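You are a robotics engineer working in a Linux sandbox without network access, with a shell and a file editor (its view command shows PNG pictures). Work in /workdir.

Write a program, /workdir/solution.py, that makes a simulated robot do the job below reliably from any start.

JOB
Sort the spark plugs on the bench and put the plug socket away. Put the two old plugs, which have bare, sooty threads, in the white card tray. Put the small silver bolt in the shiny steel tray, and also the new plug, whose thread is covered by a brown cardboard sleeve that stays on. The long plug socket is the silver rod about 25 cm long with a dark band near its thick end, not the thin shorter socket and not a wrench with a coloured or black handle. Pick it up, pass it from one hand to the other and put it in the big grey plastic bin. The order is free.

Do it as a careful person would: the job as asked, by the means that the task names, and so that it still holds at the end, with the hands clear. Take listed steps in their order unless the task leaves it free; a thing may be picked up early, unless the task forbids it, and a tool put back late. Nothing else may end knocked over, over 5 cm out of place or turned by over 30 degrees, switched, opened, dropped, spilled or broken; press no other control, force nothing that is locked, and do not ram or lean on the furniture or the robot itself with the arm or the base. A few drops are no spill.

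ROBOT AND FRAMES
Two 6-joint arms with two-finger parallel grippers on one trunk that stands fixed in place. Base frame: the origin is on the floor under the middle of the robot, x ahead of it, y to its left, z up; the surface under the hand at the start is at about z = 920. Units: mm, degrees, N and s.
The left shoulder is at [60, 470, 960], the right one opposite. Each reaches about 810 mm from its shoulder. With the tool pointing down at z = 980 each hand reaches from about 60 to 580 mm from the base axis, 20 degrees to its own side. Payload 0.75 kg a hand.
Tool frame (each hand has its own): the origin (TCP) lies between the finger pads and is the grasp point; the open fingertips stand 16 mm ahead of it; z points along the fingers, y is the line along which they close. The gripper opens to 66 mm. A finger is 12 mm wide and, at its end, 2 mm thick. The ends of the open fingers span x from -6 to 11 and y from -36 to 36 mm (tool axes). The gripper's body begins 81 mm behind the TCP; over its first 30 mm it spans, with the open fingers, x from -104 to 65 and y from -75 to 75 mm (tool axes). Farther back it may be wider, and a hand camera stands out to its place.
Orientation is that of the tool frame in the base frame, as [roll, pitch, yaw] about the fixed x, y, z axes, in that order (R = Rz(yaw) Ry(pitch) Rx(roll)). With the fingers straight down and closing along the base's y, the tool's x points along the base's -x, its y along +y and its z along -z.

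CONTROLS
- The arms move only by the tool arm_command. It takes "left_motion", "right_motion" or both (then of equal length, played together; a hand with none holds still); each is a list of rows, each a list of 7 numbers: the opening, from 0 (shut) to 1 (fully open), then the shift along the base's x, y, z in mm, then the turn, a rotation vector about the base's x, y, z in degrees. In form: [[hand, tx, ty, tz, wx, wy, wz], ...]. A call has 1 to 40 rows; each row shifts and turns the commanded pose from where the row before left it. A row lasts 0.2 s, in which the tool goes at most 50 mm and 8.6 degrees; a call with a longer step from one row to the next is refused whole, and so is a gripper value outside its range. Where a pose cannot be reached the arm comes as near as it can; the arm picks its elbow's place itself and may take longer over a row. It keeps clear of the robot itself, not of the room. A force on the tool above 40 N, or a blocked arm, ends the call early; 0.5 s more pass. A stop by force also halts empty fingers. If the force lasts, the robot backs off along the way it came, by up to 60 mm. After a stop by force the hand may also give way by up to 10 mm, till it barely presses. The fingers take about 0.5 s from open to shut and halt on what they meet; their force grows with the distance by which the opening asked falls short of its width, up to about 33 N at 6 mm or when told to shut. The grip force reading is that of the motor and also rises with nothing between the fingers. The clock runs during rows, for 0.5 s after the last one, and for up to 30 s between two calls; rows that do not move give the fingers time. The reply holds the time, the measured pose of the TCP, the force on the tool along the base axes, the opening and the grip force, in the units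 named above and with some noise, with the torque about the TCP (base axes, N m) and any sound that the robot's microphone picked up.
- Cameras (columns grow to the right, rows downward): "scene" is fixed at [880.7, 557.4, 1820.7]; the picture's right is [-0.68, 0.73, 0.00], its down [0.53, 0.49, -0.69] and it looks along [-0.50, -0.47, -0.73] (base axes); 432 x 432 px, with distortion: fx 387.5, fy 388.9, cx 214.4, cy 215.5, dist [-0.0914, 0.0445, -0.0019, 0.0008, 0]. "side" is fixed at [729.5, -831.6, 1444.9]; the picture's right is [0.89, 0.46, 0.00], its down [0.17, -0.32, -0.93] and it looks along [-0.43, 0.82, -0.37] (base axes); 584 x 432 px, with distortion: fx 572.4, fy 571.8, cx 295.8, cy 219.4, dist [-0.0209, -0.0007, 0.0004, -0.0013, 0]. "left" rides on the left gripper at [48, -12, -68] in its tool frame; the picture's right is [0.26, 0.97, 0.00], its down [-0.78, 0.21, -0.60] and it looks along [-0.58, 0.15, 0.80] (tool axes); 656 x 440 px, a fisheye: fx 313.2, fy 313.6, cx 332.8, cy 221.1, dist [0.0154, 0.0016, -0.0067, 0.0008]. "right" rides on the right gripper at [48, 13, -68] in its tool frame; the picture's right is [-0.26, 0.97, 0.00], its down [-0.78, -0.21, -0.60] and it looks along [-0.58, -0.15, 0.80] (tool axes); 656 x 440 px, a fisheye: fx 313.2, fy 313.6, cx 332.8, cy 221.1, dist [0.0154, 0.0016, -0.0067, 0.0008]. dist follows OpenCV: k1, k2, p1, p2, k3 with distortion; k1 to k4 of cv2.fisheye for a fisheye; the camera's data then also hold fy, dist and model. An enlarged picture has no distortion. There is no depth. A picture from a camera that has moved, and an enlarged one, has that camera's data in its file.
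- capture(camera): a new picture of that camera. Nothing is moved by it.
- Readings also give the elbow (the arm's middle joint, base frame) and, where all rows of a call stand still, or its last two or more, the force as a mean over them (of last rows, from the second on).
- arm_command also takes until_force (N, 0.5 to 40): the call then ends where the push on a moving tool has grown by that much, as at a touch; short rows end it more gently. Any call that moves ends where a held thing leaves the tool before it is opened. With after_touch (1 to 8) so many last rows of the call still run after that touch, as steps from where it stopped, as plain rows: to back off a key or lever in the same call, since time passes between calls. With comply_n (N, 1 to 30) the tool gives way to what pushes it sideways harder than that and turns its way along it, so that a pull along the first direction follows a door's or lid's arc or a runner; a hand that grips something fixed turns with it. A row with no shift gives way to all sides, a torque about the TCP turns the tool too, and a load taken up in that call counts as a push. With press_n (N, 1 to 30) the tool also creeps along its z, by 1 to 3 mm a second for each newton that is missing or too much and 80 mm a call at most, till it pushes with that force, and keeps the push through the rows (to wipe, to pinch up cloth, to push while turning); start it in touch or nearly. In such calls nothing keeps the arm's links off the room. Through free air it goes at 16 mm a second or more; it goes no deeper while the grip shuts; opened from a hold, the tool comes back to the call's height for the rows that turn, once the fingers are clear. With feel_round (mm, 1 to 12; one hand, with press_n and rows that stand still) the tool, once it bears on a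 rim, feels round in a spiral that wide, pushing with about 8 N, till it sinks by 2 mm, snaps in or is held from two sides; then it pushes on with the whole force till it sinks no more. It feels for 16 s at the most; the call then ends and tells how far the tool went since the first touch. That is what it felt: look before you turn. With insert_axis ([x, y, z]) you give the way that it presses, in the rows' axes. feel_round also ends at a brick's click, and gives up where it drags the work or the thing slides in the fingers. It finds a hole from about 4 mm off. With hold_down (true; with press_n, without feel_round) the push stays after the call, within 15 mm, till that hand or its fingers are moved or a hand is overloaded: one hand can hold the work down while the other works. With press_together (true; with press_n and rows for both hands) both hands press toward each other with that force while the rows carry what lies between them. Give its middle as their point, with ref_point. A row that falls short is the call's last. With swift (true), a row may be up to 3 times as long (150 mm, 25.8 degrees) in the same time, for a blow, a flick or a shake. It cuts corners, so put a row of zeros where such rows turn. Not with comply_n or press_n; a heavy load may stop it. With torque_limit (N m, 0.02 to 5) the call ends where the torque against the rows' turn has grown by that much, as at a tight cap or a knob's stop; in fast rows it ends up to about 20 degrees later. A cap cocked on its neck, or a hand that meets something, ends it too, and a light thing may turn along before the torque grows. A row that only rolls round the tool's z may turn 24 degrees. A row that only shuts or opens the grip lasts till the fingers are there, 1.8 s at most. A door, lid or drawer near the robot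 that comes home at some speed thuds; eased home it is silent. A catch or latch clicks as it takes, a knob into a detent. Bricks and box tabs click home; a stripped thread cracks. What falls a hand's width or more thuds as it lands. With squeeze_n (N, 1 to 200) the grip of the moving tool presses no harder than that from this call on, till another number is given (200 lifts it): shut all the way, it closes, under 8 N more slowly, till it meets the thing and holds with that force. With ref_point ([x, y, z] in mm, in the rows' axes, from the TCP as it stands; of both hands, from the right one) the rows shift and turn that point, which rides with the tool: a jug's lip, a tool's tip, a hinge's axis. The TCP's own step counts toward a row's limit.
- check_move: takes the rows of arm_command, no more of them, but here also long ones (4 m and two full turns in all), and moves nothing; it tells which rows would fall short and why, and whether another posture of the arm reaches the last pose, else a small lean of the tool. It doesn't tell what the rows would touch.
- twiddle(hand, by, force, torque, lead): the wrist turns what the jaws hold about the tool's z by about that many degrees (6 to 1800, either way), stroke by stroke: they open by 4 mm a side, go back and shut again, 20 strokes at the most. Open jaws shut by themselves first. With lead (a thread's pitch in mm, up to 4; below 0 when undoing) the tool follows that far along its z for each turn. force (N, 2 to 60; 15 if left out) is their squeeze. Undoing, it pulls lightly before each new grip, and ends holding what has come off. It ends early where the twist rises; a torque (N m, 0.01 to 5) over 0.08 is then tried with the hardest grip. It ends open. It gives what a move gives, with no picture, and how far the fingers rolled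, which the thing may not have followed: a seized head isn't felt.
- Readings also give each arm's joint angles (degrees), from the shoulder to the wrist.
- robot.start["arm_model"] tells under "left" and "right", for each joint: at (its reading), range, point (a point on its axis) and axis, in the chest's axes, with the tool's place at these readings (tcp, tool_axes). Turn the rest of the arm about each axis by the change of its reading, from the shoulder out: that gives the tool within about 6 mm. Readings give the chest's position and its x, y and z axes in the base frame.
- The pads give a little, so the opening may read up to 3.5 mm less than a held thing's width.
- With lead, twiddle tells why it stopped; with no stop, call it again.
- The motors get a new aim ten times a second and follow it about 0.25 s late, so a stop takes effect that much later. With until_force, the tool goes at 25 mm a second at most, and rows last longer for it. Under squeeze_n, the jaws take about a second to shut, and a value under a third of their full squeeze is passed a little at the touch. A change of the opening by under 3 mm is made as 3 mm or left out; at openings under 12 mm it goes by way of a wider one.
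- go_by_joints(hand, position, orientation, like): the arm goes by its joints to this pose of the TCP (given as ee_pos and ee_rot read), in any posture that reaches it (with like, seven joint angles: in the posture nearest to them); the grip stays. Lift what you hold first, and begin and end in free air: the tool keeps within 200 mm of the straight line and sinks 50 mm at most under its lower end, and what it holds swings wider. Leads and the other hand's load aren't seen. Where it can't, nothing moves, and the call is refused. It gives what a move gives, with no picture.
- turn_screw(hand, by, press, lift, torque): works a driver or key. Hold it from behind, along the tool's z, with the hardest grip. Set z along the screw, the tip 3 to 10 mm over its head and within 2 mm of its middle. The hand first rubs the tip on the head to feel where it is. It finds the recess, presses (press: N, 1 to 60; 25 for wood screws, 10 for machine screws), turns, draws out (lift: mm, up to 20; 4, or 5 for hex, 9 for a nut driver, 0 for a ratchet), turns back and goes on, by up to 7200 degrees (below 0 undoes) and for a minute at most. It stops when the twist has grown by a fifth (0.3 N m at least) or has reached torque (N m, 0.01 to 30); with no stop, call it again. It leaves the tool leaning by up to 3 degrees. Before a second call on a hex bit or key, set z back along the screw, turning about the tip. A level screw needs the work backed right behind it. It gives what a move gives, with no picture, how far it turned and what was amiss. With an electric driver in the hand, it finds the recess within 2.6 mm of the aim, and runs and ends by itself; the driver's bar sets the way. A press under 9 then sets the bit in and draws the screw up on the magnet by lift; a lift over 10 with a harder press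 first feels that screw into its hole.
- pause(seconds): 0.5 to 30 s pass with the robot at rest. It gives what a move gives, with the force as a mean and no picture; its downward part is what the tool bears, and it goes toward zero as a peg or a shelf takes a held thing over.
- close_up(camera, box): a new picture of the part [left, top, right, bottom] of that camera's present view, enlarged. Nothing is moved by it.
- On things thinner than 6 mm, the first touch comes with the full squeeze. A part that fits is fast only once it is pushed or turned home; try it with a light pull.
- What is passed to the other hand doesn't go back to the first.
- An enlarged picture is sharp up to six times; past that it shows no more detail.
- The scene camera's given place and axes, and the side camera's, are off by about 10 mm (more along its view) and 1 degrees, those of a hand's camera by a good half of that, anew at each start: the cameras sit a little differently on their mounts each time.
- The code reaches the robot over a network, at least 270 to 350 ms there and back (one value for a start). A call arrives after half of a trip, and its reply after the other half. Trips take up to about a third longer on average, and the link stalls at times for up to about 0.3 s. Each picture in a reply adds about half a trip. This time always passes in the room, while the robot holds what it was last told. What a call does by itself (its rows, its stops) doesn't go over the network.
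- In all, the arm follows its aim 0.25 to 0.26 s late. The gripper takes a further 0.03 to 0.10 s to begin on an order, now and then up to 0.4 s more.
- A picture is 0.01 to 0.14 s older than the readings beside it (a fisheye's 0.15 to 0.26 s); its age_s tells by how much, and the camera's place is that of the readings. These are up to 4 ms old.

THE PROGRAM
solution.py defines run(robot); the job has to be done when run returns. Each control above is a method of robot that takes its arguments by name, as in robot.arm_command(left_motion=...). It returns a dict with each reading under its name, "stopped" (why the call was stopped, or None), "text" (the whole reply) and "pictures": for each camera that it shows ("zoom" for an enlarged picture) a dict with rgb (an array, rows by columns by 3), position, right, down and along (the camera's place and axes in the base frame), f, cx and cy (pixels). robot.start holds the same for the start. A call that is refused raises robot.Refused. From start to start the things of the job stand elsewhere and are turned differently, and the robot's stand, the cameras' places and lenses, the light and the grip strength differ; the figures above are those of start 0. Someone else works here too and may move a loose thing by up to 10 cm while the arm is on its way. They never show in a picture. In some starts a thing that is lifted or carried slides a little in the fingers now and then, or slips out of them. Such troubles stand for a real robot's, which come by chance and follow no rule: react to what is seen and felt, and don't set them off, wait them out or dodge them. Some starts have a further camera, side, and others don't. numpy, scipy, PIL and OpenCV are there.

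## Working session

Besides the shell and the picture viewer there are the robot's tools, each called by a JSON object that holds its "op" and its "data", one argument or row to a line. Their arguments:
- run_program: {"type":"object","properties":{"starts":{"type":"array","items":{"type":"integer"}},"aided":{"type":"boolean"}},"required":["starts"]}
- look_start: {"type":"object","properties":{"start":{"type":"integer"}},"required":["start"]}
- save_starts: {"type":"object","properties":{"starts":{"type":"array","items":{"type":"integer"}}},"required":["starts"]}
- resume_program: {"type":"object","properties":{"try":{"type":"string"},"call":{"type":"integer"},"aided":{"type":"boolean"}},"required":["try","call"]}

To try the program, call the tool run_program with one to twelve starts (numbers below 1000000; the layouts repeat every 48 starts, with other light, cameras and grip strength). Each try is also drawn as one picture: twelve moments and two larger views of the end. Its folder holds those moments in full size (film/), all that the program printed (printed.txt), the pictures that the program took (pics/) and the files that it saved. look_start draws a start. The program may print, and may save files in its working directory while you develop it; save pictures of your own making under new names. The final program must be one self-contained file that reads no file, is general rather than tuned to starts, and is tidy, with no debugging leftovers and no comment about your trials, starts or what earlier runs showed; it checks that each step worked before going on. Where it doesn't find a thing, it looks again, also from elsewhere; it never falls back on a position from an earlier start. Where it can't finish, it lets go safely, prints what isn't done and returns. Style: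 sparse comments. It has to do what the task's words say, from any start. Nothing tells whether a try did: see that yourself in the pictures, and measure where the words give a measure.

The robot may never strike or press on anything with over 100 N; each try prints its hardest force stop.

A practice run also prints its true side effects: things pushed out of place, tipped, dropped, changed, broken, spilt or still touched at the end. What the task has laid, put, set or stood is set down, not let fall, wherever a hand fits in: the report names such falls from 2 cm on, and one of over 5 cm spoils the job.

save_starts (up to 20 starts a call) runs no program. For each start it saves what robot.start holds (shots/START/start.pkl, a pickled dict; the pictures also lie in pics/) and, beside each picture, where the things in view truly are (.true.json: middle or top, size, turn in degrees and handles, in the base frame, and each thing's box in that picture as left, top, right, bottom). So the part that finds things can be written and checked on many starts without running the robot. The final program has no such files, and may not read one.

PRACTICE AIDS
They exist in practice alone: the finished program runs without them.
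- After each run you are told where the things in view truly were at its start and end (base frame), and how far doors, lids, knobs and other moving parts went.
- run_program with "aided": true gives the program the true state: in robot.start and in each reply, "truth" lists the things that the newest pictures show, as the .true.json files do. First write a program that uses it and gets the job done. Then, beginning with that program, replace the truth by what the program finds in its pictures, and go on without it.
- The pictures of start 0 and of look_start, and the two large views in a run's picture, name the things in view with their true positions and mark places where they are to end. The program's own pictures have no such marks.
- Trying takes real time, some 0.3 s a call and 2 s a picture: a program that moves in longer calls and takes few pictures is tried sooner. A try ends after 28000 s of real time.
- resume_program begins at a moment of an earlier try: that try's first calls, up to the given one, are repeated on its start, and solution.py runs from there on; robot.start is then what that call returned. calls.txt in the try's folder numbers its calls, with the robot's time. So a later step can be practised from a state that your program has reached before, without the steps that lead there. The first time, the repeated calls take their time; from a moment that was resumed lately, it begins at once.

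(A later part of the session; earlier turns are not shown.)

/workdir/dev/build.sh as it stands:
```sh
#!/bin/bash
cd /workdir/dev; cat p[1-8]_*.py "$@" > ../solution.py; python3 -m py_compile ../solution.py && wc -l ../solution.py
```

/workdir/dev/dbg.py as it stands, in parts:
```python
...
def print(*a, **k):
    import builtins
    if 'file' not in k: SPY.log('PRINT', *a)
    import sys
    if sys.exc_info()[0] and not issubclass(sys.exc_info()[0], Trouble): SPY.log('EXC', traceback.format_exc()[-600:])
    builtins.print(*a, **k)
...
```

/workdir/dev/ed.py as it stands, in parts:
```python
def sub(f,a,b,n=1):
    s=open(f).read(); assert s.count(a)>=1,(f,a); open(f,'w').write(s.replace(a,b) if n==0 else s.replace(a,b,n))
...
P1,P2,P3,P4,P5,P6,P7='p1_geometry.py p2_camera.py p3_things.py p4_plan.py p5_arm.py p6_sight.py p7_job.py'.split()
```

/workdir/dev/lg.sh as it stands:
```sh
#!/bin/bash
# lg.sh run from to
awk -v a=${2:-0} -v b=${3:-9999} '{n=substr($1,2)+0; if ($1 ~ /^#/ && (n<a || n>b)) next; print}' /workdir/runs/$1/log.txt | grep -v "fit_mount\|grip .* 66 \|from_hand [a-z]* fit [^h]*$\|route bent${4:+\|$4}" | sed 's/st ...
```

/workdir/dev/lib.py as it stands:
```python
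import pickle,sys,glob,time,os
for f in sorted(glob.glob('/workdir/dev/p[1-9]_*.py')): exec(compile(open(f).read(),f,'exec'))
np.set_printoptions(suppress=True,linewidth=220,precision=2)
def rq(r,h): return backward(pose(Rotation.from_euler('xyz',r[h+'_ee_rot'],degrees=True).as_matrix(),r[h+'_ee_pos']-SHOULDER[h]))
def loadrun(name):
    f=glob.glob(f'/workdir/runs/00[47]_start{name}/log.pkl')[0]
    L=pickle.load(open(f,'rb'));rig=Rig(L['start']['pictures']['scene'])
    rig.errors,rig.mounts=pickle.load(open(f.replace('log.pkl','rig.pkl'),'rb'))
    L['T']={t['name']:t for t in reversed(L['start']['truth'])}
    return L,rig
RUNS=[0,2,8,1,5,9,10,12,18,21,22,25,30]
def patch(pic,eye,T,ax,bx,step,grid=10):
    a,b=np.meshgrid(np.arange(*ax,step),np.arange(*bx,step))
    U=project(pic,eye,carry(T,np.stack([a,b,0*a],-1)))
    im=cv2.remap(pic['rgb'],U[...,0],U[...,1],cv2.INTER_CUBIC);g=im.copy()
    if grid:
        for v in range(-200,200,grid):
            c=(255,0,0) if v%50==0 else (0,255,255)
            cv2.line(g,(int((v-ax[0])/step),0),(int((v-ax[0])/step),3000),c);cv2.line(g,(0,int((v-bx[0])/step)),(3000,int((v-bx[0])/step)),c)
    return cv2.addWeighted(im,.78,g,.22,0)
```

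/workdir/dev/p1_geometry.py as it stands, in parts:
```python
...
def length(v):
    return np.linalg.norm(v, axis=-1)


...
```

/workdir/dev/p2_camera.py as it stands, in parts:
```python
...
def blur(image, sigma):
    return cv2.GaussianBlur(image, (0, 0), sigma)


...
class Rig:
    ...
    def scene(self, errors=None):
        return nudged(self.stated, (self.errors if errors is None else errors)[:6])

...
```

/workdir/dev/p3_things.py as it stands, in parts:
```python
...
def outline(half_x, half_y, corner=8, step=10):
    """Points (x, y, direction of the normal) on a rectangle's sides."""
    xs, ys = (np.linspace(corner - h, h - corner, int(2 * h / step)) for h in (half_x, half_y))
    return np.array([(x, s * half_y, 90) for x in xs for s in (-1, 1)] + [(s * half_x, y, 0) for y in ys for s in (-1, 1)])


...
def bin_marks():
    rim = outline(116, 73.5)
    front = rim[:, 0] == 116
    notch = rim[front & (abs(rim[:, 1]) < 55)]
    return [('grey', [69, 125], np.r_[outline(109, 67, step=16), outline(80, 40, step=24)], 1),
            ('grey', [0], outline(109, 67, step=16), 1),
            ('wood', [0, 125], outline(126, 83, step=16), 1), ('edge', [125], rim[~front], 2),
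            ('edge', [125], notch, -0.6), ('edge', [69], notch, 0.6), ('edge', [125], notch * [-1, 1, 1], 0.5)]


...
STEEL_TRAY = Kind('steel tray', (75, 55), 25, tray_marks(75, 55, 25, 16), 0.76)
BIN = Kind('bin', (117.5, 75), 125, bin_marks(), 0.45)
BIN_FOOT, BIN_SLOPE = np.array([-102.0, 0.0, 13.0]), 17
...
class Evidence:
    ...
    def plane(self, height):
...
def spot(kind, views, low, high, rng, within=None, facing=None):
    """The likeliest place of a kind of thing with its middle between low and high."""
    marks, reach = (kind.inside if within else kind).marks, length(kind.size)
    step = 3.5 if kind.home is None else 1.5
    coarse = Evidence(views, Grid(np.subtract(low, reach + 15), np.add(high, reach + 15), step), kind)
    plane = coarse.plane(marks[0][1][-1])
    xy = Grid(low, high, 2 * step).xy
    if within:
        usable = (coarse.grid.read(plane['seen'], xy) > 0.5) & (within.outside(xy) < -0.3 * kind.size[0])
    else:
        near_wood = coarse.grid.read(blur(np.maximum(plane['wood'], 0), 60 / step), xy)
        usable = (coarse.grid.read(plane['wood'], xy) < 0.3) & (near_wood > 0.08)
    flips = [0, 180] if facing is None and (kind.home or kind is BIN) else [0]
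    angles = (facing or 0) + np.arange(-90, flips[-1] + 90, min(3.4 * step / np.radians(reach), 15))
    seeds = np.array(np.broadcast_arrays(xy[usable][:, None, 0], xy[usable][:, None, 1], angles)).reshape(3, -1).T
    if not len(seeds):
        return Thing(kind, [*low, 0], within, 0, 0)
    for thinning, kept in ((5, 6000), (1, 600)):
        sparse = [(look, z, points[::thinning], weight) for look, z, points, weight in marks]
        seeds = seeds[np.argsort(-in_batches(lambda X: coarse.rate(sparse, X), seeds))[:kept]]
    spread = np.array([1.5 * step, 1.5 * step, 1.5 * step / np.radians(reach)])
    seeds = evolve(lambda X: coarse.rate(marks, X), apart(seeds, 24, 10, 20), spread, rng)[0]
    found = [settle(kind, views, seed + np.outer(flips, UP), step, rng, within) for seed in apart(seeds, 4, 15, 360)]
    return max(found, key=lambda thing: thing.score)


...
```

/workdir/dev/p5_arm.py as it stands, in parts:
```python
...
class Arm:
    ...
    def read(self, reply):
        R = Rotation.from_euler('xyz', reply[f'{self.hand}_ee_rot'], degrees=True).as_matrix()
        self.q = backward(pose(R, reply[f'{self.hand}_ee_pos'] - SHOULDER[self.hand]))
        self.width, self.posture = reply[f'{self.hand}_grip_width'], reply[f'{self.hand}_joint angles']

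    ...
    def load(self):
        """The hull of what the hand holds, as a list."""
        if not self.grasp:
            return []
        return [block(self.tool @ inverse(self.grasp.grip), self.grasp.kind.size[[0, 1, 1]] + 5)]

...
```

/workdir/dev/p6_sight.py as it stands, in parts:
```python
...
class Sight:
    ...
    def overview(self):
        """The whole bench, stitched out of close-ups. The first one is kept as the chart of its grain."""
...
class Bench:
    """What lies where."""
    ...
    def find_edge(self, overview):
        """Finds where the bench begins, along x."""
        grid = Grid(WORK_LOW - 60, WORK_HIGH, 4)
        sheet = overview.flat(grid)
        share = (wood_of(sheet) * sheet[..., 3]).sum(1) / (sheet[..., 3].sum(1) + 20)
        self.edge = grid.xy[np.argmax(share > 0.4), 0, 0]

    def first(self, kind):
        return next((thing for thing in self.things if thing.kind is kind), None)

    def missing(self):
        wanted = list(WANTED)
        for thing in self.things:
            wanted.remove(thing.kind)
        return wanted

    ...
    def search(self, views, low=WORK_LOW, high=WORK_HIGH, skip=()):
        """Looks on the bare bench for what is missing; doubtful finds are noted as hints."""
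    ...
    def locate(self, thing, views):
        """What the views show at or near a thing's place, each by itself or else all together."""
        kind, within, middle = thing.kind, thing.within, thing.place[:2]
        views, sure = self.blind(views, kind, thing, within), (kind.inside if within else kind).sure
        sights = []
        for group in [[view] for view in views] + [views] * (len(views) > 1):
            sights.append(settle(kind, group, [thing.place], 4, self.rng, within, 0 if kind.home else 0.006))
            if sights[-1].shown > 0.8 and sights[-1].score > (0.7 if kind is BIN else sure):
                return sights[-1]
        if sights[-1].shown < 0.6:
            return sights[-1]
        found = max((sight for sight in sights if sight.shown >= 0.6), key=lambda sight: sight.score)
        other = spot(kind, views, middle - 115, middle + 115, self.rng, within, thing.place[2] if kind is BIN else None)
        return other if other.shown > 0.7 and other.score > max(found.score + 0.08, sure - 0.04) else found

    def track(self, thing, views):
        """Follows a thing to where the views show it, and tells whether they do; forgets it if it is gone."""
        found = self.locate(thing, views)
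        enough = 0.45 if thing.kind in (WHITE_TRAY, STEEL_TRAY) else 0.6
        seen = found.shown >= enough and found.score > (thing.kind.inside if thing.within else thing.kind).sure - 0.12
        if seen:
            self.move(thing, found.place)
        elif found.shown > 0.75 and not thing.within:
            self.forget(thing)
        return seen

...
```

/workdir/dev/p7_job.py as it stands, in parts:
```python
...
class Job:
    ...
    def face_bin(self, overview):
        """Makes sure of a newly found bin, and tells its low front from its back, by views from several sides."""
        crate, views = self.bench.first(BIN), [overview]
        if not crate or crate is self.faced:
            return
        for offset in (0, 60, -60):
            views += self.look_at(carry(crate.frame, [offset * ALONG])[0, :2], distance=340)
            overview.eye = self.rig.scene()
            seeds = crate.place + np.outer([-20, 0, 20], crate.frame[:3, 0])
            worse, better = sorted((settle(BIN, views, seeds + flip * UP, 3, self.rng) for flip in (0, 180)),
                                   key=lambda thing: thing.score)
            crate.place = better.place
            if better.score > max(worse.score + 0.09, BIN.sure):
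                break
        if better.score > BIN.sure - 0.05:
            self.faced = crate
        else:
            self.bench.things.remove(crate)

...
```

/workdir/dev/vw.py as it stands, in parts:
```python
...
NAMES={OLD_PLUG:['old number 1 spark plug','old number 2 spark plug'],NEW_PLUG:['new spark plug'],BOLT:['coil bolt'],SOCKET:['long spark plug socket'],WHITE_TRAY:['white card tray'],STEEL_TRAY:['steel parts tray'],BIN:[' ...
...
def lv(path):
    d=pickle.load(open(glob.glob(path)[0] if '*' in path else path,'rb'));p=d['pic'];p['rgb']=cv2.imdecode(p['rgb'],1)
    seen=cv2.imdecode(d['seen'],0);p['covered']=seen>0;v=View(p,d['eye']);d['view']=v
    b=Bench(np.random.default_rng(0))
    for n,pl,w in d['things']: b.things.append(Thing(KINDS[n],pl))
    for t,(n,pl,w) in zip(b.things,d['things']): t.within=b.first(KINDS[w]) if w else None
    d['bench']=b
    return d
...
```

```bash
cd /workdir/dev; export OMP_NUM_THREADS=1 OPENBLAS_NUM_THREADS=1; mkdir -p old31; cp p[1-7]_*.py old31/; cat ed.py; cat > e.py <<'E'
exec(open('ed.py').read())
sub(P3,"""    return [('grey', [69, 125], np.r_[outline(109, 67, step=16), outline(80, 40, step=24)], 1),
            ('grey', [0], outline(109, 67, step=16), 1),
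""","""    return [('grey', [0], outline(109, 67, step=16), 1), ('edge', [0], outline(113, 70.5), 1.5),
            ('grey', [69, 125], np.r_[outline(109, 67, step=16), outline(80, 40, step=24)], 1),
""")
sub(P3,"125, bin_marks(), 0.45)","125, bin_marks(), 0.43)")
sub(P3,"blur(np.maximum(plane['wood'], 0), 60 / step)","blur(np.maximum(plane['wood'], 0), max(60, reach) / step)")
sub(P6,"(0.7 if kind is BIN else sure)","(0.67 if kind is BIN else sure)")
sub(P7,"""            overview.eye = self.rig.scene()
            seeds = crate.place + np.outer""","""            overview.eye, before = self.rig.scene(), crate.place[:2]
            crate.place = spot(BIN, views, before - 120, before + 120, self.rng).place
            seeds = crate.place + np.outer""")
sub(P7,"""            if better.score > max(worse.score + 0.09, BIN.sure):
""","""            if better.score > max(worse.score + 0.09, BIN.sure) and length(crate.place[:2] - before) < 25:
""")
E
python3 e.py; cat > b5.py <<'E'
exec(open('vw.py').read().split("if __name__")[0])
C=pickle.load(open('/tmp/bincases.pkl','rb'))[int(sys.argv[1])::2]
for c in C:
    rng=np.random.default_rng(0);d=lv(c['over']);o=d['view'];o.eye=c['eye'];hs=[lv(f)['view'] for f in c['hs']]
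    b=Bench(rng);b.find_edge(o);t0=time.process_time();b.search([o]);dt=time.process_time()-t0
    out=[]
    for t in b.things:
        e=min(length(t.place[:2]-d['T'][n]['centre'][:2]) for n in NAMES[t.kind] if n in d['T'])
        if e>9 or t.kind is BIN: out.append('%s %.2f e%.0f'%(t.kind.name,t.score,e))
    t=b.first(BIN);s=spot(BIN,[o]+hs[:1],t.place[:2]-120,t.place[:2]+120,rng) if t else None
    print(c['run'],out,[k.name for k in b.missing()],'dyaw %.0f'%((t.place[2]-c['true'][2]+180)%360-180) if t else '','| %.2f e%.0f dyaw %.0f'%(s.score,length(s.place[:2]-c['true'][:2]),(s.place[2]-c['true'][2]+180)%360-180) if s else '','%.0fs'%dt,flush=True)
E
(python3 b5.py 0 > /tmp/o1.txt &  python3 b5.py 1 > /tmp/o2.txt; wait); cat /tmp/o1.txt /tmp/o2.txt
```

```text
def sub(f,a,b,n=1):
    s=open(f).read(); assert s.count(a)>=1,(f,a); open(f,'w').write(s.replace(a,b) if n==0 else s.replace(a,b,n))
def cut(f,a,b,new):
    s=open(f).read(); i=s.index(a); j=s.index(b,i) if b else len(s); open(f,'w').write(s[:i]+new+s[j:])
P1,P2,P3,P4,P5,P6,P7='p1_geometry.py p2_camera.py p3_things.py p4_plan.py p5_arm.py p6_sight.py p7_job.py'.split()
019_start1 ['bin 0.58 e1'] ['old plug'] dyaw -0 | 0.58 e0 dyaw -0 14s
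015_start18 ['bin 0.48 e0'] [] dyaw 0 | 0.50 e2 dyaw 0 10s
020_start22 ['bin 0.68 e9', 'white tray 0.89 e10'] [] dyaw 1 | 0.66 e8 dyaw 1 12s
020_start39 ['bin 0.62 e6'] [] dyaw -0 | 0.65 e6 dyaw -0 11s
022_start37 ['bin 0.54 e4'] [] dyaw 0 | 0.56 e3 dyaw 0 12s
026_start57 ['bin 0.65 e2'] ['plug socket'] dyaw -1 | 0.63 e3 dyaw 0 16s
027_start52 ['bin 0.53 e4'] [] dyaw -0 | 0.54 e4 dyaw -0 12s
027_start55 ['bin 0.50 e6'] [] dyaw 0 | 0.56 e5 dyaw -0 11s
027_start59 ['bin 0.76 e3'] ['new plug', 'old plug'] dyaw 0 | 0.68 e3 dyaw 0 12s
030_start63 ['bin 0.53 e4'] [] dyaw 0 | 0.57 e5 dyaw -0 11s
030_start67 ['bin 0.60 e5', 'old plug 0.88 e10'] [] dyaw 1 | 0.59 e4 dyaw 1 11s
031_start66 ['bin 0.55 e4'] ['bolt'] dyaw -0 | 0.54 e3 dyaw 0 11s
031_start71 ['bin 0.62 e7'] [] dyaw 1 | 0.47 e1 dyaw 2 13s
031_start75 ['bin 0.53 e8'] [] dyaw 0 | 0.54 e6 dyaw -0 14s
018_start12 ['bin 0.74 e4'] [] dyaw -1 | 0.73 e4 dyaw -1 11s
020_start2 ['bin 0.57 e3'] [] dyaw 1 | 0.57 e3 dyaw 0 12s
020_start26 ['bin 0.60 e3'] [] dyaw 0 | 0.62 e2 dyaw 0 9s
022_start30 ['bin 0.63 e12', 'white tray 0.89 e10', 'steel tray 0.95 e9', 'new plug 0.90 e11', 'old plug 0.92 e11', 'old plug 0.91 e11', 'bolt 0.95 e9'] [] dyaw 0 | 0.66 e11 dyaw 1 11s
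022_start5 ['bin 0.59 e2'] ['new plug'] dyaw -0 | 0.59 e2 dyaw -1 12s
026_start69 ['bin 0.77 e3'] [] dyaw 1 | 0.76 e1 dyaw 0 14s
027_start54 ['bin 0.66 e4'] [] dyaw 1 | 0.65 e3 dyaw 0 13s
027_start56 ['bin 0.53 e8', 'old plug 0.90 e14', 'old plug 0.87 e14'] ['new plug'] dyaw 1 | 0.53 e8 dyaw 1 12s
030_start62 ['bin 0.62 e3'] [] dyaw 0 | 0.63 e3 dyaw -0 12s
030_start64 ['bin 0.60 e5'] [] dyaw -1 | 0.62 e6 dyaw -0 13s
031_start60 ['bin 0.65 e5'] [] dyaw -1 | 0.65 e5 dyaw -1 10s
031_start68 ['bin 0.61 e2'] [] dyaw -0 | 0.58 e3 dyaw -0 10s
031_start72 ['bin 0.55 e2'] [] dyaw -0 | 0.61 e1 dyaw 0 10s
```

```bash
cd /workdir/dev; ./build.sh dbg.py
```

```text
1951 ../solution.py
```

{"op": "run_program", "data": {
  "starts": [76,77,79,80,81,119],
  "aided": true
}}

```text
start 76: the program ran to its end; ended at 345 s after 171 calls; force stops 0; side effects: none; picture: runs/032_start76/film.png
truly, at the start (base frame, mm): old number 1 spark plug middle [365.0, 101.0, 927.0], turned -90.0 degrees; white card tray middle [526.0, 81.0, 935.0], turned 111.0 degrees; old number 2 spark plug middle [385.0, 31.0, 927.0], turned -90.0 degrees; coil bolt middle [415.0, 184.0, 925.0], turned -90.0 degrees; steel parts tray middle [536.0, 408.0, 932.0], turned 69.0 degrees; new spark plug middle [365.0, 252.0, 927.0], turned -87.0 degrees; long spark plug socket middle [429.0, 425.0, 929.0], turned 0.0 degrees; parts bin middle [396.0, -183.0, 982.0], turned -179.0 degrees; cardboard plug sleeve middle [397.0, 251.0, 929.0], turned -87.0 degrees; number 2 plug box middle [610.0, -470.0, 932.0], turned 80.0 degrees; end flap middle [621.0, -408.0, 947.0], turned to 100.0 degrees (shut 0.0, open 170.0); cardboard plug sleeve middle [614.0, -304.0, 927.0], turned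 -150.0 degrees; end flap middle [669.0, -403.0, 953.0], turned to 130.0 degrees (shut 0.0, open 170.0); cardboard plug sleeve middle [573.0, -230.0, 927.0], turned -80.0 degrees
truly, at the end (base frame, mm): old number 1 spark plug middle [541.0, 92.0, 931.0], turned -157.0 degrees; white card tray middle [526.0, 81.0, 935.0], turned 111.0 degrees; old number 2 spark plug middle [511.0, 82.0, 931.0], turned -162.0 degrees; coil bolt middle [522.0, 414.0, 929.0], turned -166.0 degrees; steel parts tray middle [534.0, 408.0, 932.0], turned 69.0 degrees; new spark plug middle [548.0, 399.0, 931.0], turned 162.0 degrees; long spark plug socket middle [390.0, -173.0, 968.0], turned -145.0 degrees; parts bin middle [396.0, -183.0, 982.0], turned -179.0 degrees; cardboard plug sleeve middle [536.0, 370.0, 933.0], turned 162.0 degrees; number 2 plug box middle [610.0, -470.0, 932.0], turned 80.0 degrees
truly, parts that move: end flap turns from 0 (shut) to 170 (open) degrees: 100 at the start, 100 to 100 on the way, 100 at the end; end flap turns from 0 (shut) to 170 (open) degrees: 130 at the start, 130 to 130 on the way, 130 at the end; end flap turns from 0 (shut) to 170 (open) degrees: 0 at the start, 0 to 0 on the way, 0 at the end
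Done: the plugs and the bolt are in their trays, and the plug socket is in the bin.

start 77: the program ran to its end; ended at 344 s after 176 calls; force stops 0; side effects: none; picture: runs/032_start77/film.png
truly, at the start (base frame, mm): old number 1 spark plug middle [365.0, 101.0, 927.0], turned -90.0 degrees; white card tray middle [542.0, 121.0, 935.0], turned 169.0 degrees; old number 2 spark plug middle [385.0, 31.0, 927.0], turned -90.0 degrees; coil bolt middle [415.0, 184.0, 925.0], turned -90.0 degrees; steel parts tray middle [561.0, 362.0, 932.0], turned 92.0 degrees; new spark plug middle [365.0, 252.0, 927.0], turned -87.0 degrees; long spark plug socket middle [429.0, 425.0, 929.0], turned 0.0 degrees; parts bin middle [415.0, -135.0, 982.0], turned 83.0 degrees; cardboard plug sleeve middle [397.0, 251.0, 929.0], turned -87.0 degrees; number 2 plug box middle [610.0, -470.0, 932.0], turned 80.0 degrees; end flap middle [621.0, -408.0, 947.0], turned to 100.0 degrees (shut 0.0, open 170.0); cardboard plug sleeve middle [614.0, -304.0, 927.0], turned -150.0 degrees; end flap middle [669.0, -403.0, 953.0], turned to 130.0 degrees (shut 0.0, open 170.0); cardboard plug sleeve middle [573.0, -230.0, 927.0], turned -80.0 degrees
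truly, at the end (base frame, mm): old number 1 spark plug middle [539.0, 106.0, 931.0], turned -98.0 degrees; white card tray middle [541.0, 123.0, 935.0], turned 169.0 degrees; old number 2 spark plug middle [545.0, 139.0, 931.0], turned -109.0 degrees; coil bolt middle [577.0, 380.0, 929.0], turned 112.0 degrees; steel parts tray middle [557.0, 361.0, 932.0], turned 92.0 degrees; new spark plug middle [557.0, 362.0, 931.0], turned -156.0 degrees; long spark plug socket middle [425.0, -140.0, 967.0], turned 170.0 degrees; parts bin middle [415.0, -135.0, 982.0], turned 83.0 degrees; cardboard plug sleeve middle [567.0, 332.0, 933.0], turned -156.0 degrees; number 2 plug box middle [610.0, -470.0, 932.0], turned 80.0 degrees
truly, parts that move: end flap turns from 0 (shut) to 170 (open) degrees: 100 at the start, 100 to 100 on the way, 100 at the end; end flap turns from 0 (shut) to 170 (open) degrees: 130 at the start, 130 to 130 on the way, 130 at the end; end flap turns from 0 (shut) to 170 (open) degrees: 100 at the start, 100 to 100 on the way, 100 at the end; blue ratchet reverse lever turns from -25 (shut) to 25 (open) degrees: 25 at the start, 25 to 25 on the way, 25 at the end; end flap turns from 0 (shut) to 170 (open) degrees: 0 at the start, 0 to 0 on the way, 0 at the end
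Done: the plugs and the bolt are in their trays, and the plug socket is in the bin.

start 79: the program ran to its end; ended at 322 s after 170 calls; force stops 0; side effects: none; picture: runs/032_start79/film.png
truly, at the start (base frame, mm): old number 1 spark plug middle [315.0, 51.0, 927.0], turned -90.0 degrees; white card tray middle [456.0, 88.0, 935.0], turned 78.0 degrees; old number 2 spark plug middle [335.0, -19.0, 927.0], turned -90.0 degrees; coil bolt middle [365.0, 134.0, 925.0], turned -90.0 degrees; steel parts tray middle [491.0, 261.0, 932.0], turned 81.0 degrees; new spark plug middle [315.0, 202.0, 927.0], turned -87.0 degrees; long spark plug socket middle [379.0, 375.0, 929.0], turned 0.0 degrees; parts bin middle [356.0, -184.0, 982.0], turned 5.0 degrees; end flap middle [571.0, -458.0, 947.0], turned to 100.0 degrees (shut 0.0, open 170.0); number 2 plug box middle [560.0, -520.0, 932.0], turned 80.0 degrees; cardboard plug sleeve middle [347.0, 201.0, 929.0], turned -87.0 degrees; cardboard plug sleeve middle [564.0, -354.0, 927.0], turned -150.0 degrees; cardboard plug sleeve middle [523.0, -280.0, 927.0], turned -80.0 degrees; end flap middle [619.0, -453.0, 953.0], turned to 130.0 degrees (shut 0.0, open 170.0); number 1 plug box middle [640.0, -510.0, 932.0], turned 110.0 degrees; short extension bar middle [665.0, 529.0, 928.0], turned -90.0 degrees
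truly, at the end (base frame, mm): old number 1 spark plug middle [444.0, 99.0, 931.0], turned 175.0 degrees; white card tray middle [456.0, 88.0, 935.0], turned 78.0 degrees; old number 2 spark plug middle [468.0, 86.0, 931.0], turned -17.0 degrees; coil bolt middle [507.0, 265.0, 929.0], turned -119.0 degrees; steel parts tray middle [490.0, 262.0, 932.0], turned 81.0 degrees; new spark plug middle [477.0, 265.0, 931.0], turned 178.0 degrees; long spark plug socket middle [357.0, -196.0, 968.0], turned 30.0 degrees; parts bin middle [356.0, -184.0, 982.0], turned 5.0 degrees; end flap middle [571.0, -458.0, 947.0], turned to 100.0 degrees (shut 0.0, open 170.0); number 2 plug box middle [560.0, -520.0, 932.0], turned 80.0 degrees; cardboard plug sleeve middle [473.0, 234.0, 933.0], turned 178.0 degrees; cardboard plug sleeve middle [523.0, -280.0, 927.0], turned -80.0 degrees; cardboard plug sleeve middle [564.0, -354.0, 927.0], turned -150.0 degrees; end flap middle [619.0, -453.0, 953.0], turned to 130.0 degrees (shut 0.0, open 170.0)
truly, parts that move: end flap turns from 0 (shut) to 170 (open) degrees: 100 at the start, 100 to 100 on the way, 100 at the end; end flap turns from 0 (shut) to 170 (open) degrees: 130 at the start, 130 to 130 on the way, 130 at the end; end flap turns from 0 (shut) to 170 (open) degrees: 100 at the start, 100 to 100 on the way, 100 at the end; end flap turns from 0 (shut) to 170 (open) degrees: 0 at the start, 0 to 0 on the way, 0 at the end
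Done: the plugs and the bolt are in their trays, and the plug socket is in the bin.

start 80: the program ran to its end; ended at 310 s after 163 calls; force stops 0; side effects: none; picture: runs/032_start80/film.png
truly, at the start (base frame, mm): old number 1 spark plug middle [365.0, 151.0, 927.0], turned -90.0 degrees; white card tray middle [504.0, 179.0, 935.0], turned 82.0 degrees; old number 2 spark plug middle [385.0, 81.0, 927.0], turned -90.0 degrees; coil bolt middle [415.0, 234.0, 925.0], turned -90.0 degrees; steel parts tray middle [545.0, 462.0, 932.0], turned -77.0 degrees; new spark plug middle [365.0, 302.0, 927.0], turned -87.0 degrees; long spark plug socket middle [429.0, 475.0, 929.0], turned 0.0 degrees; parts bin middle [395.0, -134.0, 982.0], turned -22.0 degrees; cardboard plug sleeve middle [397.0, 301.0, 929.0], turned -87.0 degrees; number 2 plug box middle [610.0, -420.0, 932.0], turned 80.0 degrees; end flap middle [621.0, -358.0, 947.0], turned to 100.0 degrees (shut 0.0, open 170.0); end flap middle [669.0, -353.0, 953.0], turned to 130.0 degrees (shut 0.0, open 170.0); cardboard plug sleeve middle [614.0, -254.0, 927.0], turned -150.0 degrees; blue rag middle [645.0, -635.0, 926.0], its own corners [[573.0, -777.0, 923.0], [578.0, -776.0, 929.0], [580.0, -495.0, 929.0], [576.0, -496.0, 923.0]], 53% lying open
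truly, at the end (base frame, mm): old number 1 spark plug middle [487.0, 184.0, 931.0], turned 175.0 degrees; white card tray middle [499.0, 180.0, 935.0], turned 82.0 degrees; old number 2 spark plug middle [513.0, 182.0, 931.0], turned -14.0 degrees; coil bolt middle [523.0, 458.0, 929.0], turned 82.0 degrees; steel parts tray middle [545.0, 461.0, 932.0], turned -77.0 degrees; new spark plug middle [556.0, 466.0, 931.0], turned 13.0 degrees; long spark plug socket middle [389.0, -153.0, 968.0], turned -23.0 degrees; parts bin middle [395.0, -134.0, 982.0], turned -22.0 degrees; cardboard plug sleeve middle [549.0, 497.0, 933.0], turned 13.0 degrees; number 2 plug box middle [610.0, -420.0, 932.0], turned 80.0 degrees
truly, parts that move: end flap turns from 0 (shut) to 170 (open) degrees: 100 at the start, 100 to 100 on the way, 100 at the end; end flap turns from 0 (shut) to 170 (open) degrees: 130 at the start, 130 to 130 on the way, 130 at the end; end flap turns from 0 (shut) to 170 (open) degrees: 0 at the start, 0 to 0 on the way, 0 at the end; torque wrench reverse lever turns from -25 (shut) to 25 (open) degrees: -25 at the start, -25 to -25 on the way, -25 at the end; end flap turns from 0 (shut) to 170 (open) degrees: 100 at the start, 100 to 100 on the way, 100 at the end
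Done: the plugs and the bolt are in their trays, and the plug socket is in the bin.

start 81: the program ran to its end; ended at 324 s after 165 calls; force stops 0; side effects: none; picture: runs/032_start81/film.png
truly, at the start (base frame, mm): old number 1 spark plug middle [315.0, 101.0, 927.0], turned -90.0 degrees; white card tray middle [473.0, 114.0, 935.0], turned -174.0 degrees; old number 2 spark plug middle [335.0, 31.0, 927.0], turned -90.0 degrees; coil bolt middle [365.0, 184.0, 925.0], turned -90.0 degrees; steel parts tray middle [495.0, 292.0, 932.0], turned -84.0 degrees; new spark plug middle [315.0, 252.0, 927.0], turned -87.0 degrees; long spark plug socket middle [379.0, 425.0, 929.0], turned 0.0 degrees; parts bin middle [369.0, -144.0, 982.0], turned 88.0 degrees; cardboard plug sleeve middle [347.0, 251.0, 929.0], turned -87.0 degrees; number 2 plug box middle [560.0, -470.0, 932.0], turned 80.0 degrees; end flap middle [571.0, -408.0, 947.0], turned to 100.0 degrees (shut 0.0, open 170.0); end flap middle [619.0, -403.0, 953.0], turned to 130.0 degrees (shut 0.0, open 170.0); cardboard plug sleeve middle [564.0, -304.0, 927.0], turned -150.0 degrees; cardboard plug sleeve middle [523.0, -230.0, 927.0], turned -80.0 degrees; number 1 plug box middle [640.0, -460.0, 932.0], turned 110.0 degrees; red screwdriver middle [635.0, 415.0, 933.0], turned -31.0 degrees
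truly, at the end (base frame, mm): old number 1 spark plug middle [470.0, 127.0, 931.0], turned -72.0 degrees; white card tray middle [472.0, 117.0, 935.0], turned -174.0 degrees; old number 2 spark plug middle [476.0, 100.0, 931.0], turned 100.0 degrees; coil bolt middle [478.0, 289.0, 929.0], turned -68.0 degrees; steel parts tray middle [490.0, 294.0, 932.0], turned -84.0 degrees; new spark plug middle [507.0, 294.0, 931.0], turned -169.0 degrees; long spark plug socket middle [385.0, -149.0, 969.0], turned 113.0 degrees; parts bin middle [369.0, -144.0, 982.0], turned 88.0 degrees; number 2 plug box middle [560.0, -470.0, 932.0], turned 80.0 degrees; end flap middle [571.0, -408.0, 947.0], turned to 100.0 degrees (shut 0.0, open 170.0); cardboard plug sleeve middle [510.0, 262.0, 933.0], turned -169.0 degrees; cardboard plug sleeve middle [564.0, -304.0, 927.0], turned -150.0 degrees; end flap middle [619.0, -403.0, 953.0], turned to 130.0 degrees (shut 0.0, open 170.0)
truly, parts that move: end flap turns from 0 (shut) to 170 (open) degrees: 100 at the start, 100 to 100 on the way, 100 at the end; end flap turns from 0 (shut) to 170 (open) degrees: 130 at the start, 130 to 130 on the way, 130 at the end; end flap turns from 0 (shut) to 170 (open) degrees: 100 at the start, 100 to 100 on the way, 100 at the end; blue ratchet square drive turns from 0 (shut) to 360 (open) degrees: 0 at the start, 0 to 0 on the way, 0 at the end; blue ratchet reverse lever turns from -25 (shut) to 25 (open) degrees: 25 at the start, 25 to 25 on the way, 25 at the end
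Done: the plugs and the bolt are in their trays, and the plug socket is in the bin.

start 119: the program ran to its end; ended at 329 s after 162 calls; force stops 0; side effects: none; picture: runs/032_start119/film.png
truly, at the start (base frame, mm): old number 1 spark plug middle [315.0, 101.0, 927.0], turned -90.0 degrees; white card tray middle [508.0, 158.0, 935.0], turned 49.0 degrees; old number 2 spark plug middle [335.0, 31.0, 927.0], turned -90.0 degrees; coil bolt middle [365.0, 184.0, 925.0], turned -90.0 degrees; steel parts tray middle [481.0, 362.0, 932.0], turned 91.0 degrees; new spark plug middle [315.0, 252.0, 927.0], turned -87.0 degrees; long spark plug socket middle [379.0, 425.0, 929.0], turned 0.0 degrees; parts bin middle [352.0, -142.0, 982.0], turned -100.0 degrees; cardboard plug sleeve middle [347.0, 251.0, 929.0], turned -87.0 degrees; number 2 plug box middle [560.0, -470.0, 932.0], turned 80.0 degrees; end flap middle [571.0, -408.0, 947.0], turned to 100.0 degrees (shut 0.0, open 170.0); end flap middle [619.0, -403.0, 953.0], turned to 130.0 degrees (shut 0.0, open 170.0); cardboard plug sleeve middle [564.0, -304.0, 927.0], turned -150.0 degrees; cardboard plug sleeve middle [523.0, -230.0, 927.0], turned -80.0 degrees; number 1 plug box middle [640.0, -460.0, 932.0], turned 110.0 degrees; red screwdriver middle [635.0, 415.0, 933.0], turned -31.0 degrees
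truly, at the end (base frame, mm): old number 1 spark plug middle [496.0, 165.0, 931.0], turned -28.0 degrees; white card tray middle [505.0, 161.0, 935.0], turned 49.0 degrees; old number 2 spark plug middle [516.0, 148.0, 931.0], turned -37.0 degrees; coil bolt middle [463.0, 362.0, 929.0], turned -141.0 degrees; steel parts tray middle [475.0, 359.0, 932.0], turned 91.0 degrees; new spark plug middle [492.0, 360.0, 931.0], turned 6.0 degrees; long spark plug socket middle [347.0, -139.0, 968.0], turned -72.0 degrees; parts bin middle [357.0, -142.0, 982.0], turned -99.0 degrees; cardboard plug sleeve middle [491.0, 392.0, 933.0], turned 6.0 degrees; number 2 plug box middle [560.0, -470.0, 932.0], turned 80.0 degrees; end flap middle [571.0, -408.0, 947.0], turned to 100.0 degrees (shut 0.0, open 170.0); cardboard plug sleeve middle [564.0, -304.0, 927.0], turned -150.0 degrees; end flap middle [619.0, -403.0, 953.0], turned to 130.0 degrees (shut 0.0, open 170.0)
truly, parts that move: end flap turns from 0 (shut) to 170 (open) degrees: 100 at the start, 100 to 100 on the way, 100 at the end; end flap turns from 0 (shut) to 170 (open) degrees: 130 at the start, 130 to 130 on the way, 130 at the end; end flap turns from 0 (shut) to 170 (open) degrees: 100 at the start, 100 to 100 on the way, 100 at the end
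Done: the plugs and the bolt are in their trays, and the plug socket is in the bin.
```

```bash
cd /workdir/dev; for r in ../runs/03[12]_*; do echo "== $r"; grep 'truth moved\|!!\|MISSING\|forget\|PRINT' $r/log.txt | grep -v 'PRINT Done\|MISSING bin' | sed 's/search .*MISSING/MISSING/' | cut -c1-150 | head -8; done
```

```text
== ../runs/031_start60
#71 134s   truth moved coil bolt [641.0, 281.0, 929.0] [645.0, 283.0, 929.0] 148.0 tilt 81 hands [637.6, 289.1, 947.4] [241.7, -469.9, 1193.4]
#72 136s   truth moved coil bolt [645.0, 283.0, 929.0] [640.0, 279.0, 929.0] 51.0 tilt 82 hands [635.4, 288.8, 986.6] [241.7, -469.9, 1193.5]
#99 192s   truth moved old number 2 spark plug [624.0, 33.0, 936.0] [625.0, 38.0, 931.0] -96.0 tilt 92 hands [595.9, 41.0, 949.2] [241.4, -470.1, 1193
#126 244s   truth moved old number 1 spark plug [616.0, 11.0, 938.0] [616.0, 13.0, 931.0] -108.0 tilt 93 hands [590.0, 25.8, 951.4] [241.3, -470.1, 11
#162 323s   truth moved long spark plug socket [494.0, -366.0, 975.0] [497.0, -367.0, 968.0] -19.0 tilt 108 hands [242.1, 475.5, 1198.9] [490.7, -374.
== ../runs/031_start66
#24 28s MISSING bolt (12.0s)
#131 241s   truth moved old number 2 spark plug [523.0, 170.0, 932.0] [523.0, 174.0, 931.0] -77.0 tilt 92 hands [521.9, 163.3, 947.1] [242.3, -472.1, 
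#170 330s   truth moved long spark plug socket [357.0, -150.0, 974.0] [356.0, -150.0, 969.0] 46.0 tilt 107 hands [247.3, 470.4, 1191.3] [357.3, -168.9
== ../runs/031_start68
#73 121s   truth moved steel parts tray [591.0, 303.0, 932.0] [590.0, 307.0, 932.0] -77.0 tilt 0 hands [600.3, 303.0, 944.1] [244.0, -470.2, 1191.8]
#123 210s   truth moved old number 2 spark plug [568.0, 107.0, 936.0] [570.0, 106.0, 931.0] -154.0 tilt 93 hands [567.3, 98.3, 945.8] [243.4, -470.5, 
#161 290s   truth moved long spark plug socket [420.0, -189.0, 970.0] [420.0, -192.0, 967.0] -94.0 tilt 107 hands [245.5, 470.6, 1197.1] [401.7, -186.
== ../runs/031_start71
#142 286s forget bin[ 402. -106.   82.] err[50. 36.] 
#157 312s   truth moved old number 2 spark plug [495.0, 168.0, 935.0] [496.0, 166.0, 931.0] -29.0 tilt 93 hands [476.1, 146.3, 944.7] [244.1, -470.6, 
#331 667s   truth moved long spark plug socket [340.0, -143.0, 975.0] [340.0, -141.0, 968.0] -73.0 tilt 106 hands [245.6, 470.4, 1195.5] [314.0, -143.
== ../runs/031_start72
#97 182s   truth moved old number 1 spark plug [636.0, 76.0, 938.0] [639.0, 79.0, 931.0] -105.0 tilt 92 hands [627.3, 75.4, 948.4] [243.0, -471.4, 119
#124 233s   truth moved old number 2 spark plug [628.0, 50.0, 940.0] [629.0, 52.0, 931.0] -106.0 tilt 93 hands [604.4, 58.6, 951.7] [242.8, -471.5, 11
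#167 323s   truth moved long spark plug socket [534.0, -179.0, 979.0] [536.0, -178.0, 967.0] -94.0 tilt 74 hands [245.6, 471.3, 1195.1] [513.2, -176.5
== ../runs/031_start75
#101 183s   truth moved old number 1 spark plug [547.0, -29.0, 935.0] [548.0, -29.0, 931.0] -90.0 tilt 93 hands [245.3, 472.2, 1191.2] [540.8, -20.4, 
== ../runs/032_start119
#93 168s   truth moved white card tray [508.0, 158.0, 935.0] [505.0, 161.0, 935.0] 49.0 tilt 0 hands [516.3, 148.4, 944.2] [243.7, -469.6, 1192.2]
#117 216s   truth moved old number 1 spark plug [496.0, 165.0, 938.0] [496.0, 165.0, 931.0] -28.0 tilt 92 hands [492.1, 163.0, 947.6] [243.6, -469.6, 
#154 308s   truth moved parts bin [352.0, -142.0, 982.0] [357.0, -142.0, 982.0] -99.0 tilt 0 hands [246.4, 471.6, 1193.4] [316.6, -138.8, 978.1]
== ../runs/032_start76
== ../runs/032_start77
#23 28s MISSING old plug (12.7s)
#31 62s forget bolt[417. 185.  48.] err[2. 1.] 
#39 76s   truth moved new spark plug [365.0, 252.0, 927.0] [366.0, 256.0, 927.0] -89.0 tilt 93 hands [357.3, 259.0, 936.0] [246.2, -469.5, 1191.0]
#50 100s   truth moved steel parts tray [561.0, 362.0, 932.0] [557.0, 361.0, 932.0] 92.0 tilt 0 hands [558.0, 371.2, 940.8] [245.5, -469.6, 1191.7]
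#50 100s   truth moved new spark plug [561.0, 363.0, 932.0] [557.0, 362.0, 931.0] -157.0 tilt 92 hands [558.0, 371.2, 940.8] [245.5, -469.6, 1191.7]
#136 274s   truth moved long spark plug socket [424.0, -140.0, 973.0] [425.0, -140.0, 967.0] 170.0 tilt 107 hands [245.3, 470.6, 1192.9] [447.4, -141.
== ../runs/032_start79
#122 218s   truth moved old number 1 spark plug [443.0, 100.0, 936.0] [444.0, 99.0, 931.0] 175.0 tilt 93 hands [442.5, 93.6, 951.5] [243.7, -471.4, 11
== ../runs/032_start80
#98 176s   truth moved old number 2 spark plug [520.0, 181.0, 932.0] [515.0, 181.0, 932.0] -6.0 tilt 90 hands [518.5, 181.3, 943.1] [243.1, -470.0, 11
#157 297s   truth moved long spark plug socket [388.0, -152.0, 981.0] [389.0, -153.0, 968.0] -23.0 tilt 108 hands [247.8, 466.4, 1197.0] [383.4, -154.
== ../runs/032_start81
#117 206s   truth moved old number 1 spark plug [470.0, 128.0, 936.0] [470.0, 127.0, 931.0] -72.0 tilt 93 hands [465.4, 126.8, 946.1] [244.1, -470.0, 
#159 310s   truth moved long spark plug socket [385.0, -147.0, 973.0] [385.0, -150.0, 969.0] 124.0 tilt 107 hands [241.8, 471.2, 1192.2] [404.2, -146.
```

```bash
cd /workdir/dev; ./lg.sh 032_start77 24 36 | cut -c1-200; ./lg.sh 032_start77 137 165 | cut -c1-200; export OMP_NUM_THREADS=1; python3 vw.py 032_start77 31 32
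```

```text
#25 44s look_at [410 -135] 1 
#25 44s face_bin bin[409 -135 -7] err[-6 -0] true yaw -7.0
#28 54s look_at [383 34] 1 
#28 54s locate old plug[385 34 -5] err[-0 3] 0.85 shown 1.00 moved 73 
#28 54s search bin 0.62[-6 -0] white 0.91[-2 3] steel 0.96[-1 4] plug 0.81[-2 5] new p 0.82[-3 -2] old p 0.76[-0 3] bolt 0.94[2 1] old p 0.76[1 2] 
#28 54s face_bin bin[409 -135 -7] err[-6 -0] true yaw -7.0 
#31 62s locate new plug[365 253 -2] err[-0 1] 0.88 shown 0.97 moved 5 
#31 62s locate bolt[416 185 38] err[1 1] 0.56 shown 0.92 moved 1 
#31 62s forget bolt[417 185 48] err[2 1] 
#35 68s locate new plug[366 254 0] err[1 2] 0.91 shown 0.97 moved 1 
#35 68s approach left new plug cost 0.2 [-1 1 180 -0 -5 -15 1 1 1 -1] miss [-1.6 1.9 -0 ]
#141 280s locate bin[412 -136 -7] err[-3 -1] 0.58 shown 0.98 moved 0
#141 280s locate plug socket[436 -141 -10] err[11 -1] 0.62 shown 0.87 in moved 5 
#141 280s route heights [200 206 218 235 249 260 268 272 273 272] 
#151 288s locate bin[412 -135 -7] err[-3 -0] 0.57 shown 1.00 moved 1 
#151 288s search bin 0.62[-3 -0] white 0.91[1 2] steel 0.96[4 2] bolt 0.93[3 1] 
#151 288s face_bin bin[412 -135 -7] err[-3 -0] true yaw -7.0 
#154 301s locate bolt[416 184 32] err[1 0] 0.93 shown 1.00 moved 2 
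#157 305s locate bolt[416 184 37] err[1 -0] 0.76 shown 0.99 moved 1 
#158 308s approach left bolt cost 0.6 [-5 0 180 0 -8 25 -114 3 16 -10] miss [-0.4 -0.7 0.4]
#161 312s touch_down -0.5 
#161 312s grip left 0 pad [411 179.9 919.5]
#163 315s check_hold left w 10.4 held err[0 0 3] slope 90/80 
#163 315s route heights [47 48 49 51 43 44 55 65 67 68 61 62 64 66] 
#165 324s from_hand left fit 0.51 1.1mm 0.3deg held err[-4 -1 0] slope 106/62 Traceback (most recent call last):
  File "/workdir/dev/vw.py", line 24, in <module>
    save('/tmp/v.png',[marked(lv(f'/workdir/runs/{sys.argv[1]}/v{int(n):03d}_*.pkl')) for n in sys.argv[2:]])
                              ~~^^^^^^^^^^^^^^^^^^^^^^^^^^^^^^^^^^^^^^^^^^^^^^^^^^^^
  File "/workdir/dev/vw.py", line 6, in lv
    d=pickle.load(open(glob.glob(path)[0] if '*' in path else path,'rb'));p=d['pic'];p['rgb']=cv2.imdecode(p['rgb'],1)
                       ~~~~~~~~~~~~~~~^^^
IndexError: list index out of range
```

View /tmp/v.png

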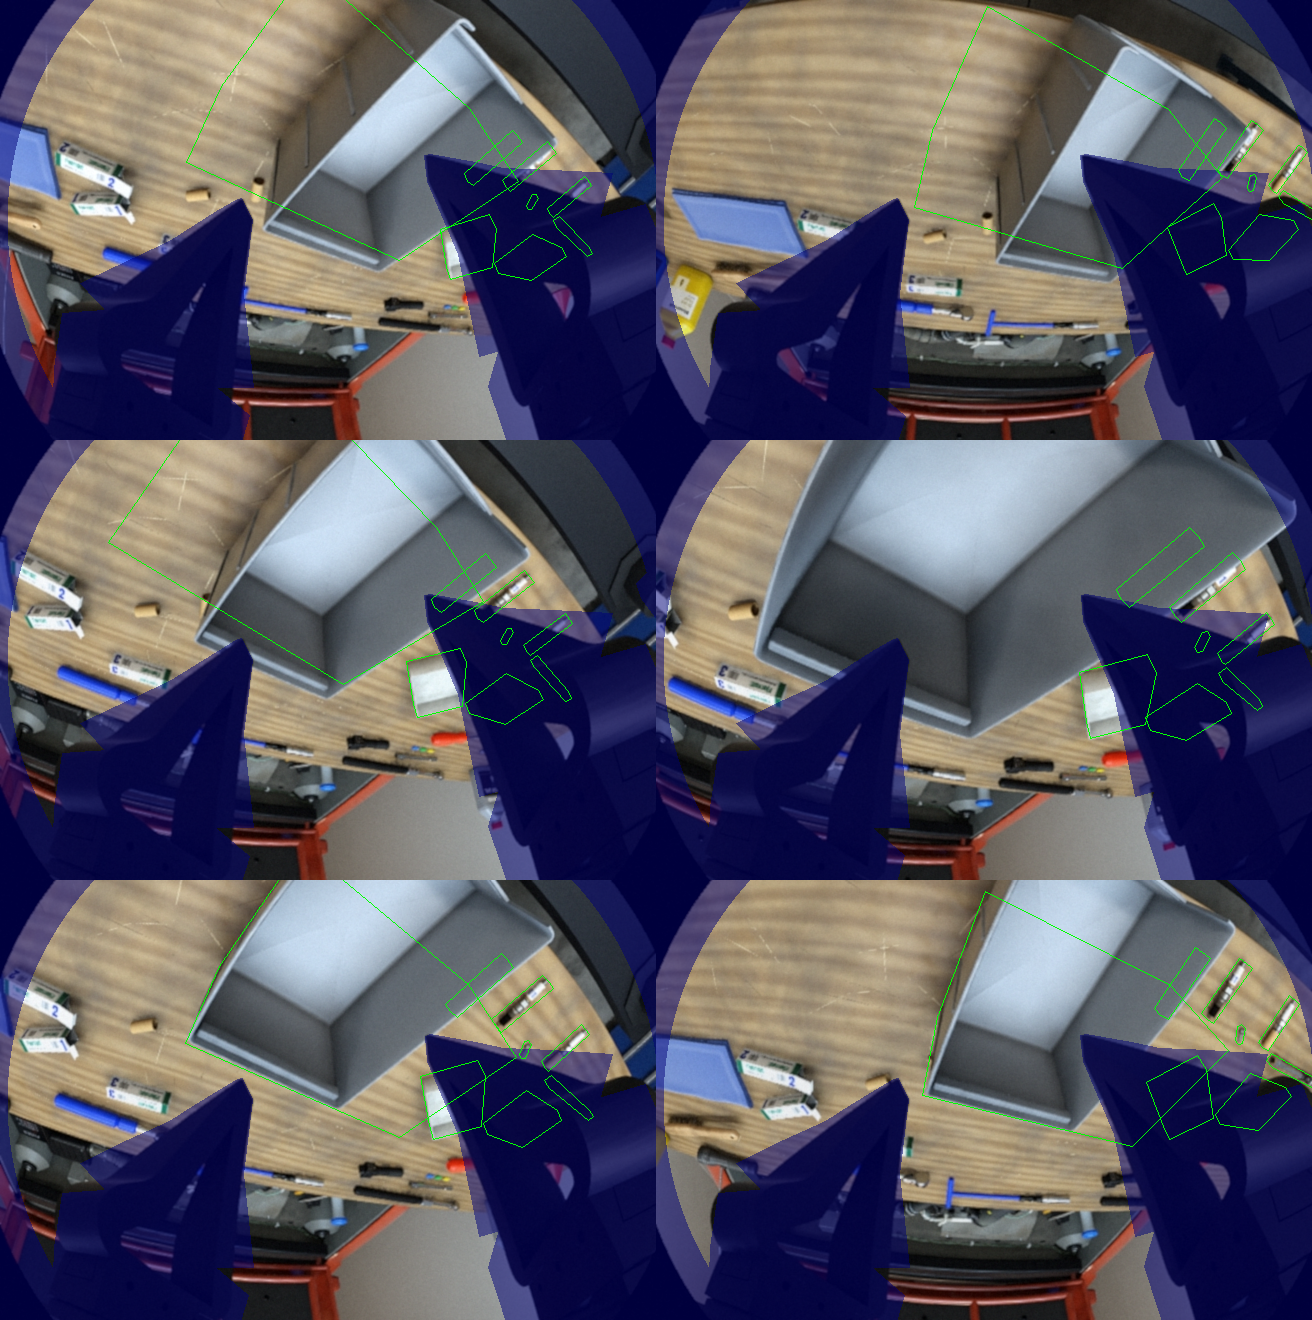

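```bash
cd /workdir/dev; cat > e.py <<'E'
exec(open('ed.py').read())
sub(P6,"elif found.shown > 0.75 and not thing.within:","elif found.shown > 0.75 and found.score < 0.5 and not thing.within:")
E
python3 e.py; ./build.sh dbg.py
```

```text
1951 ../solution.py
```

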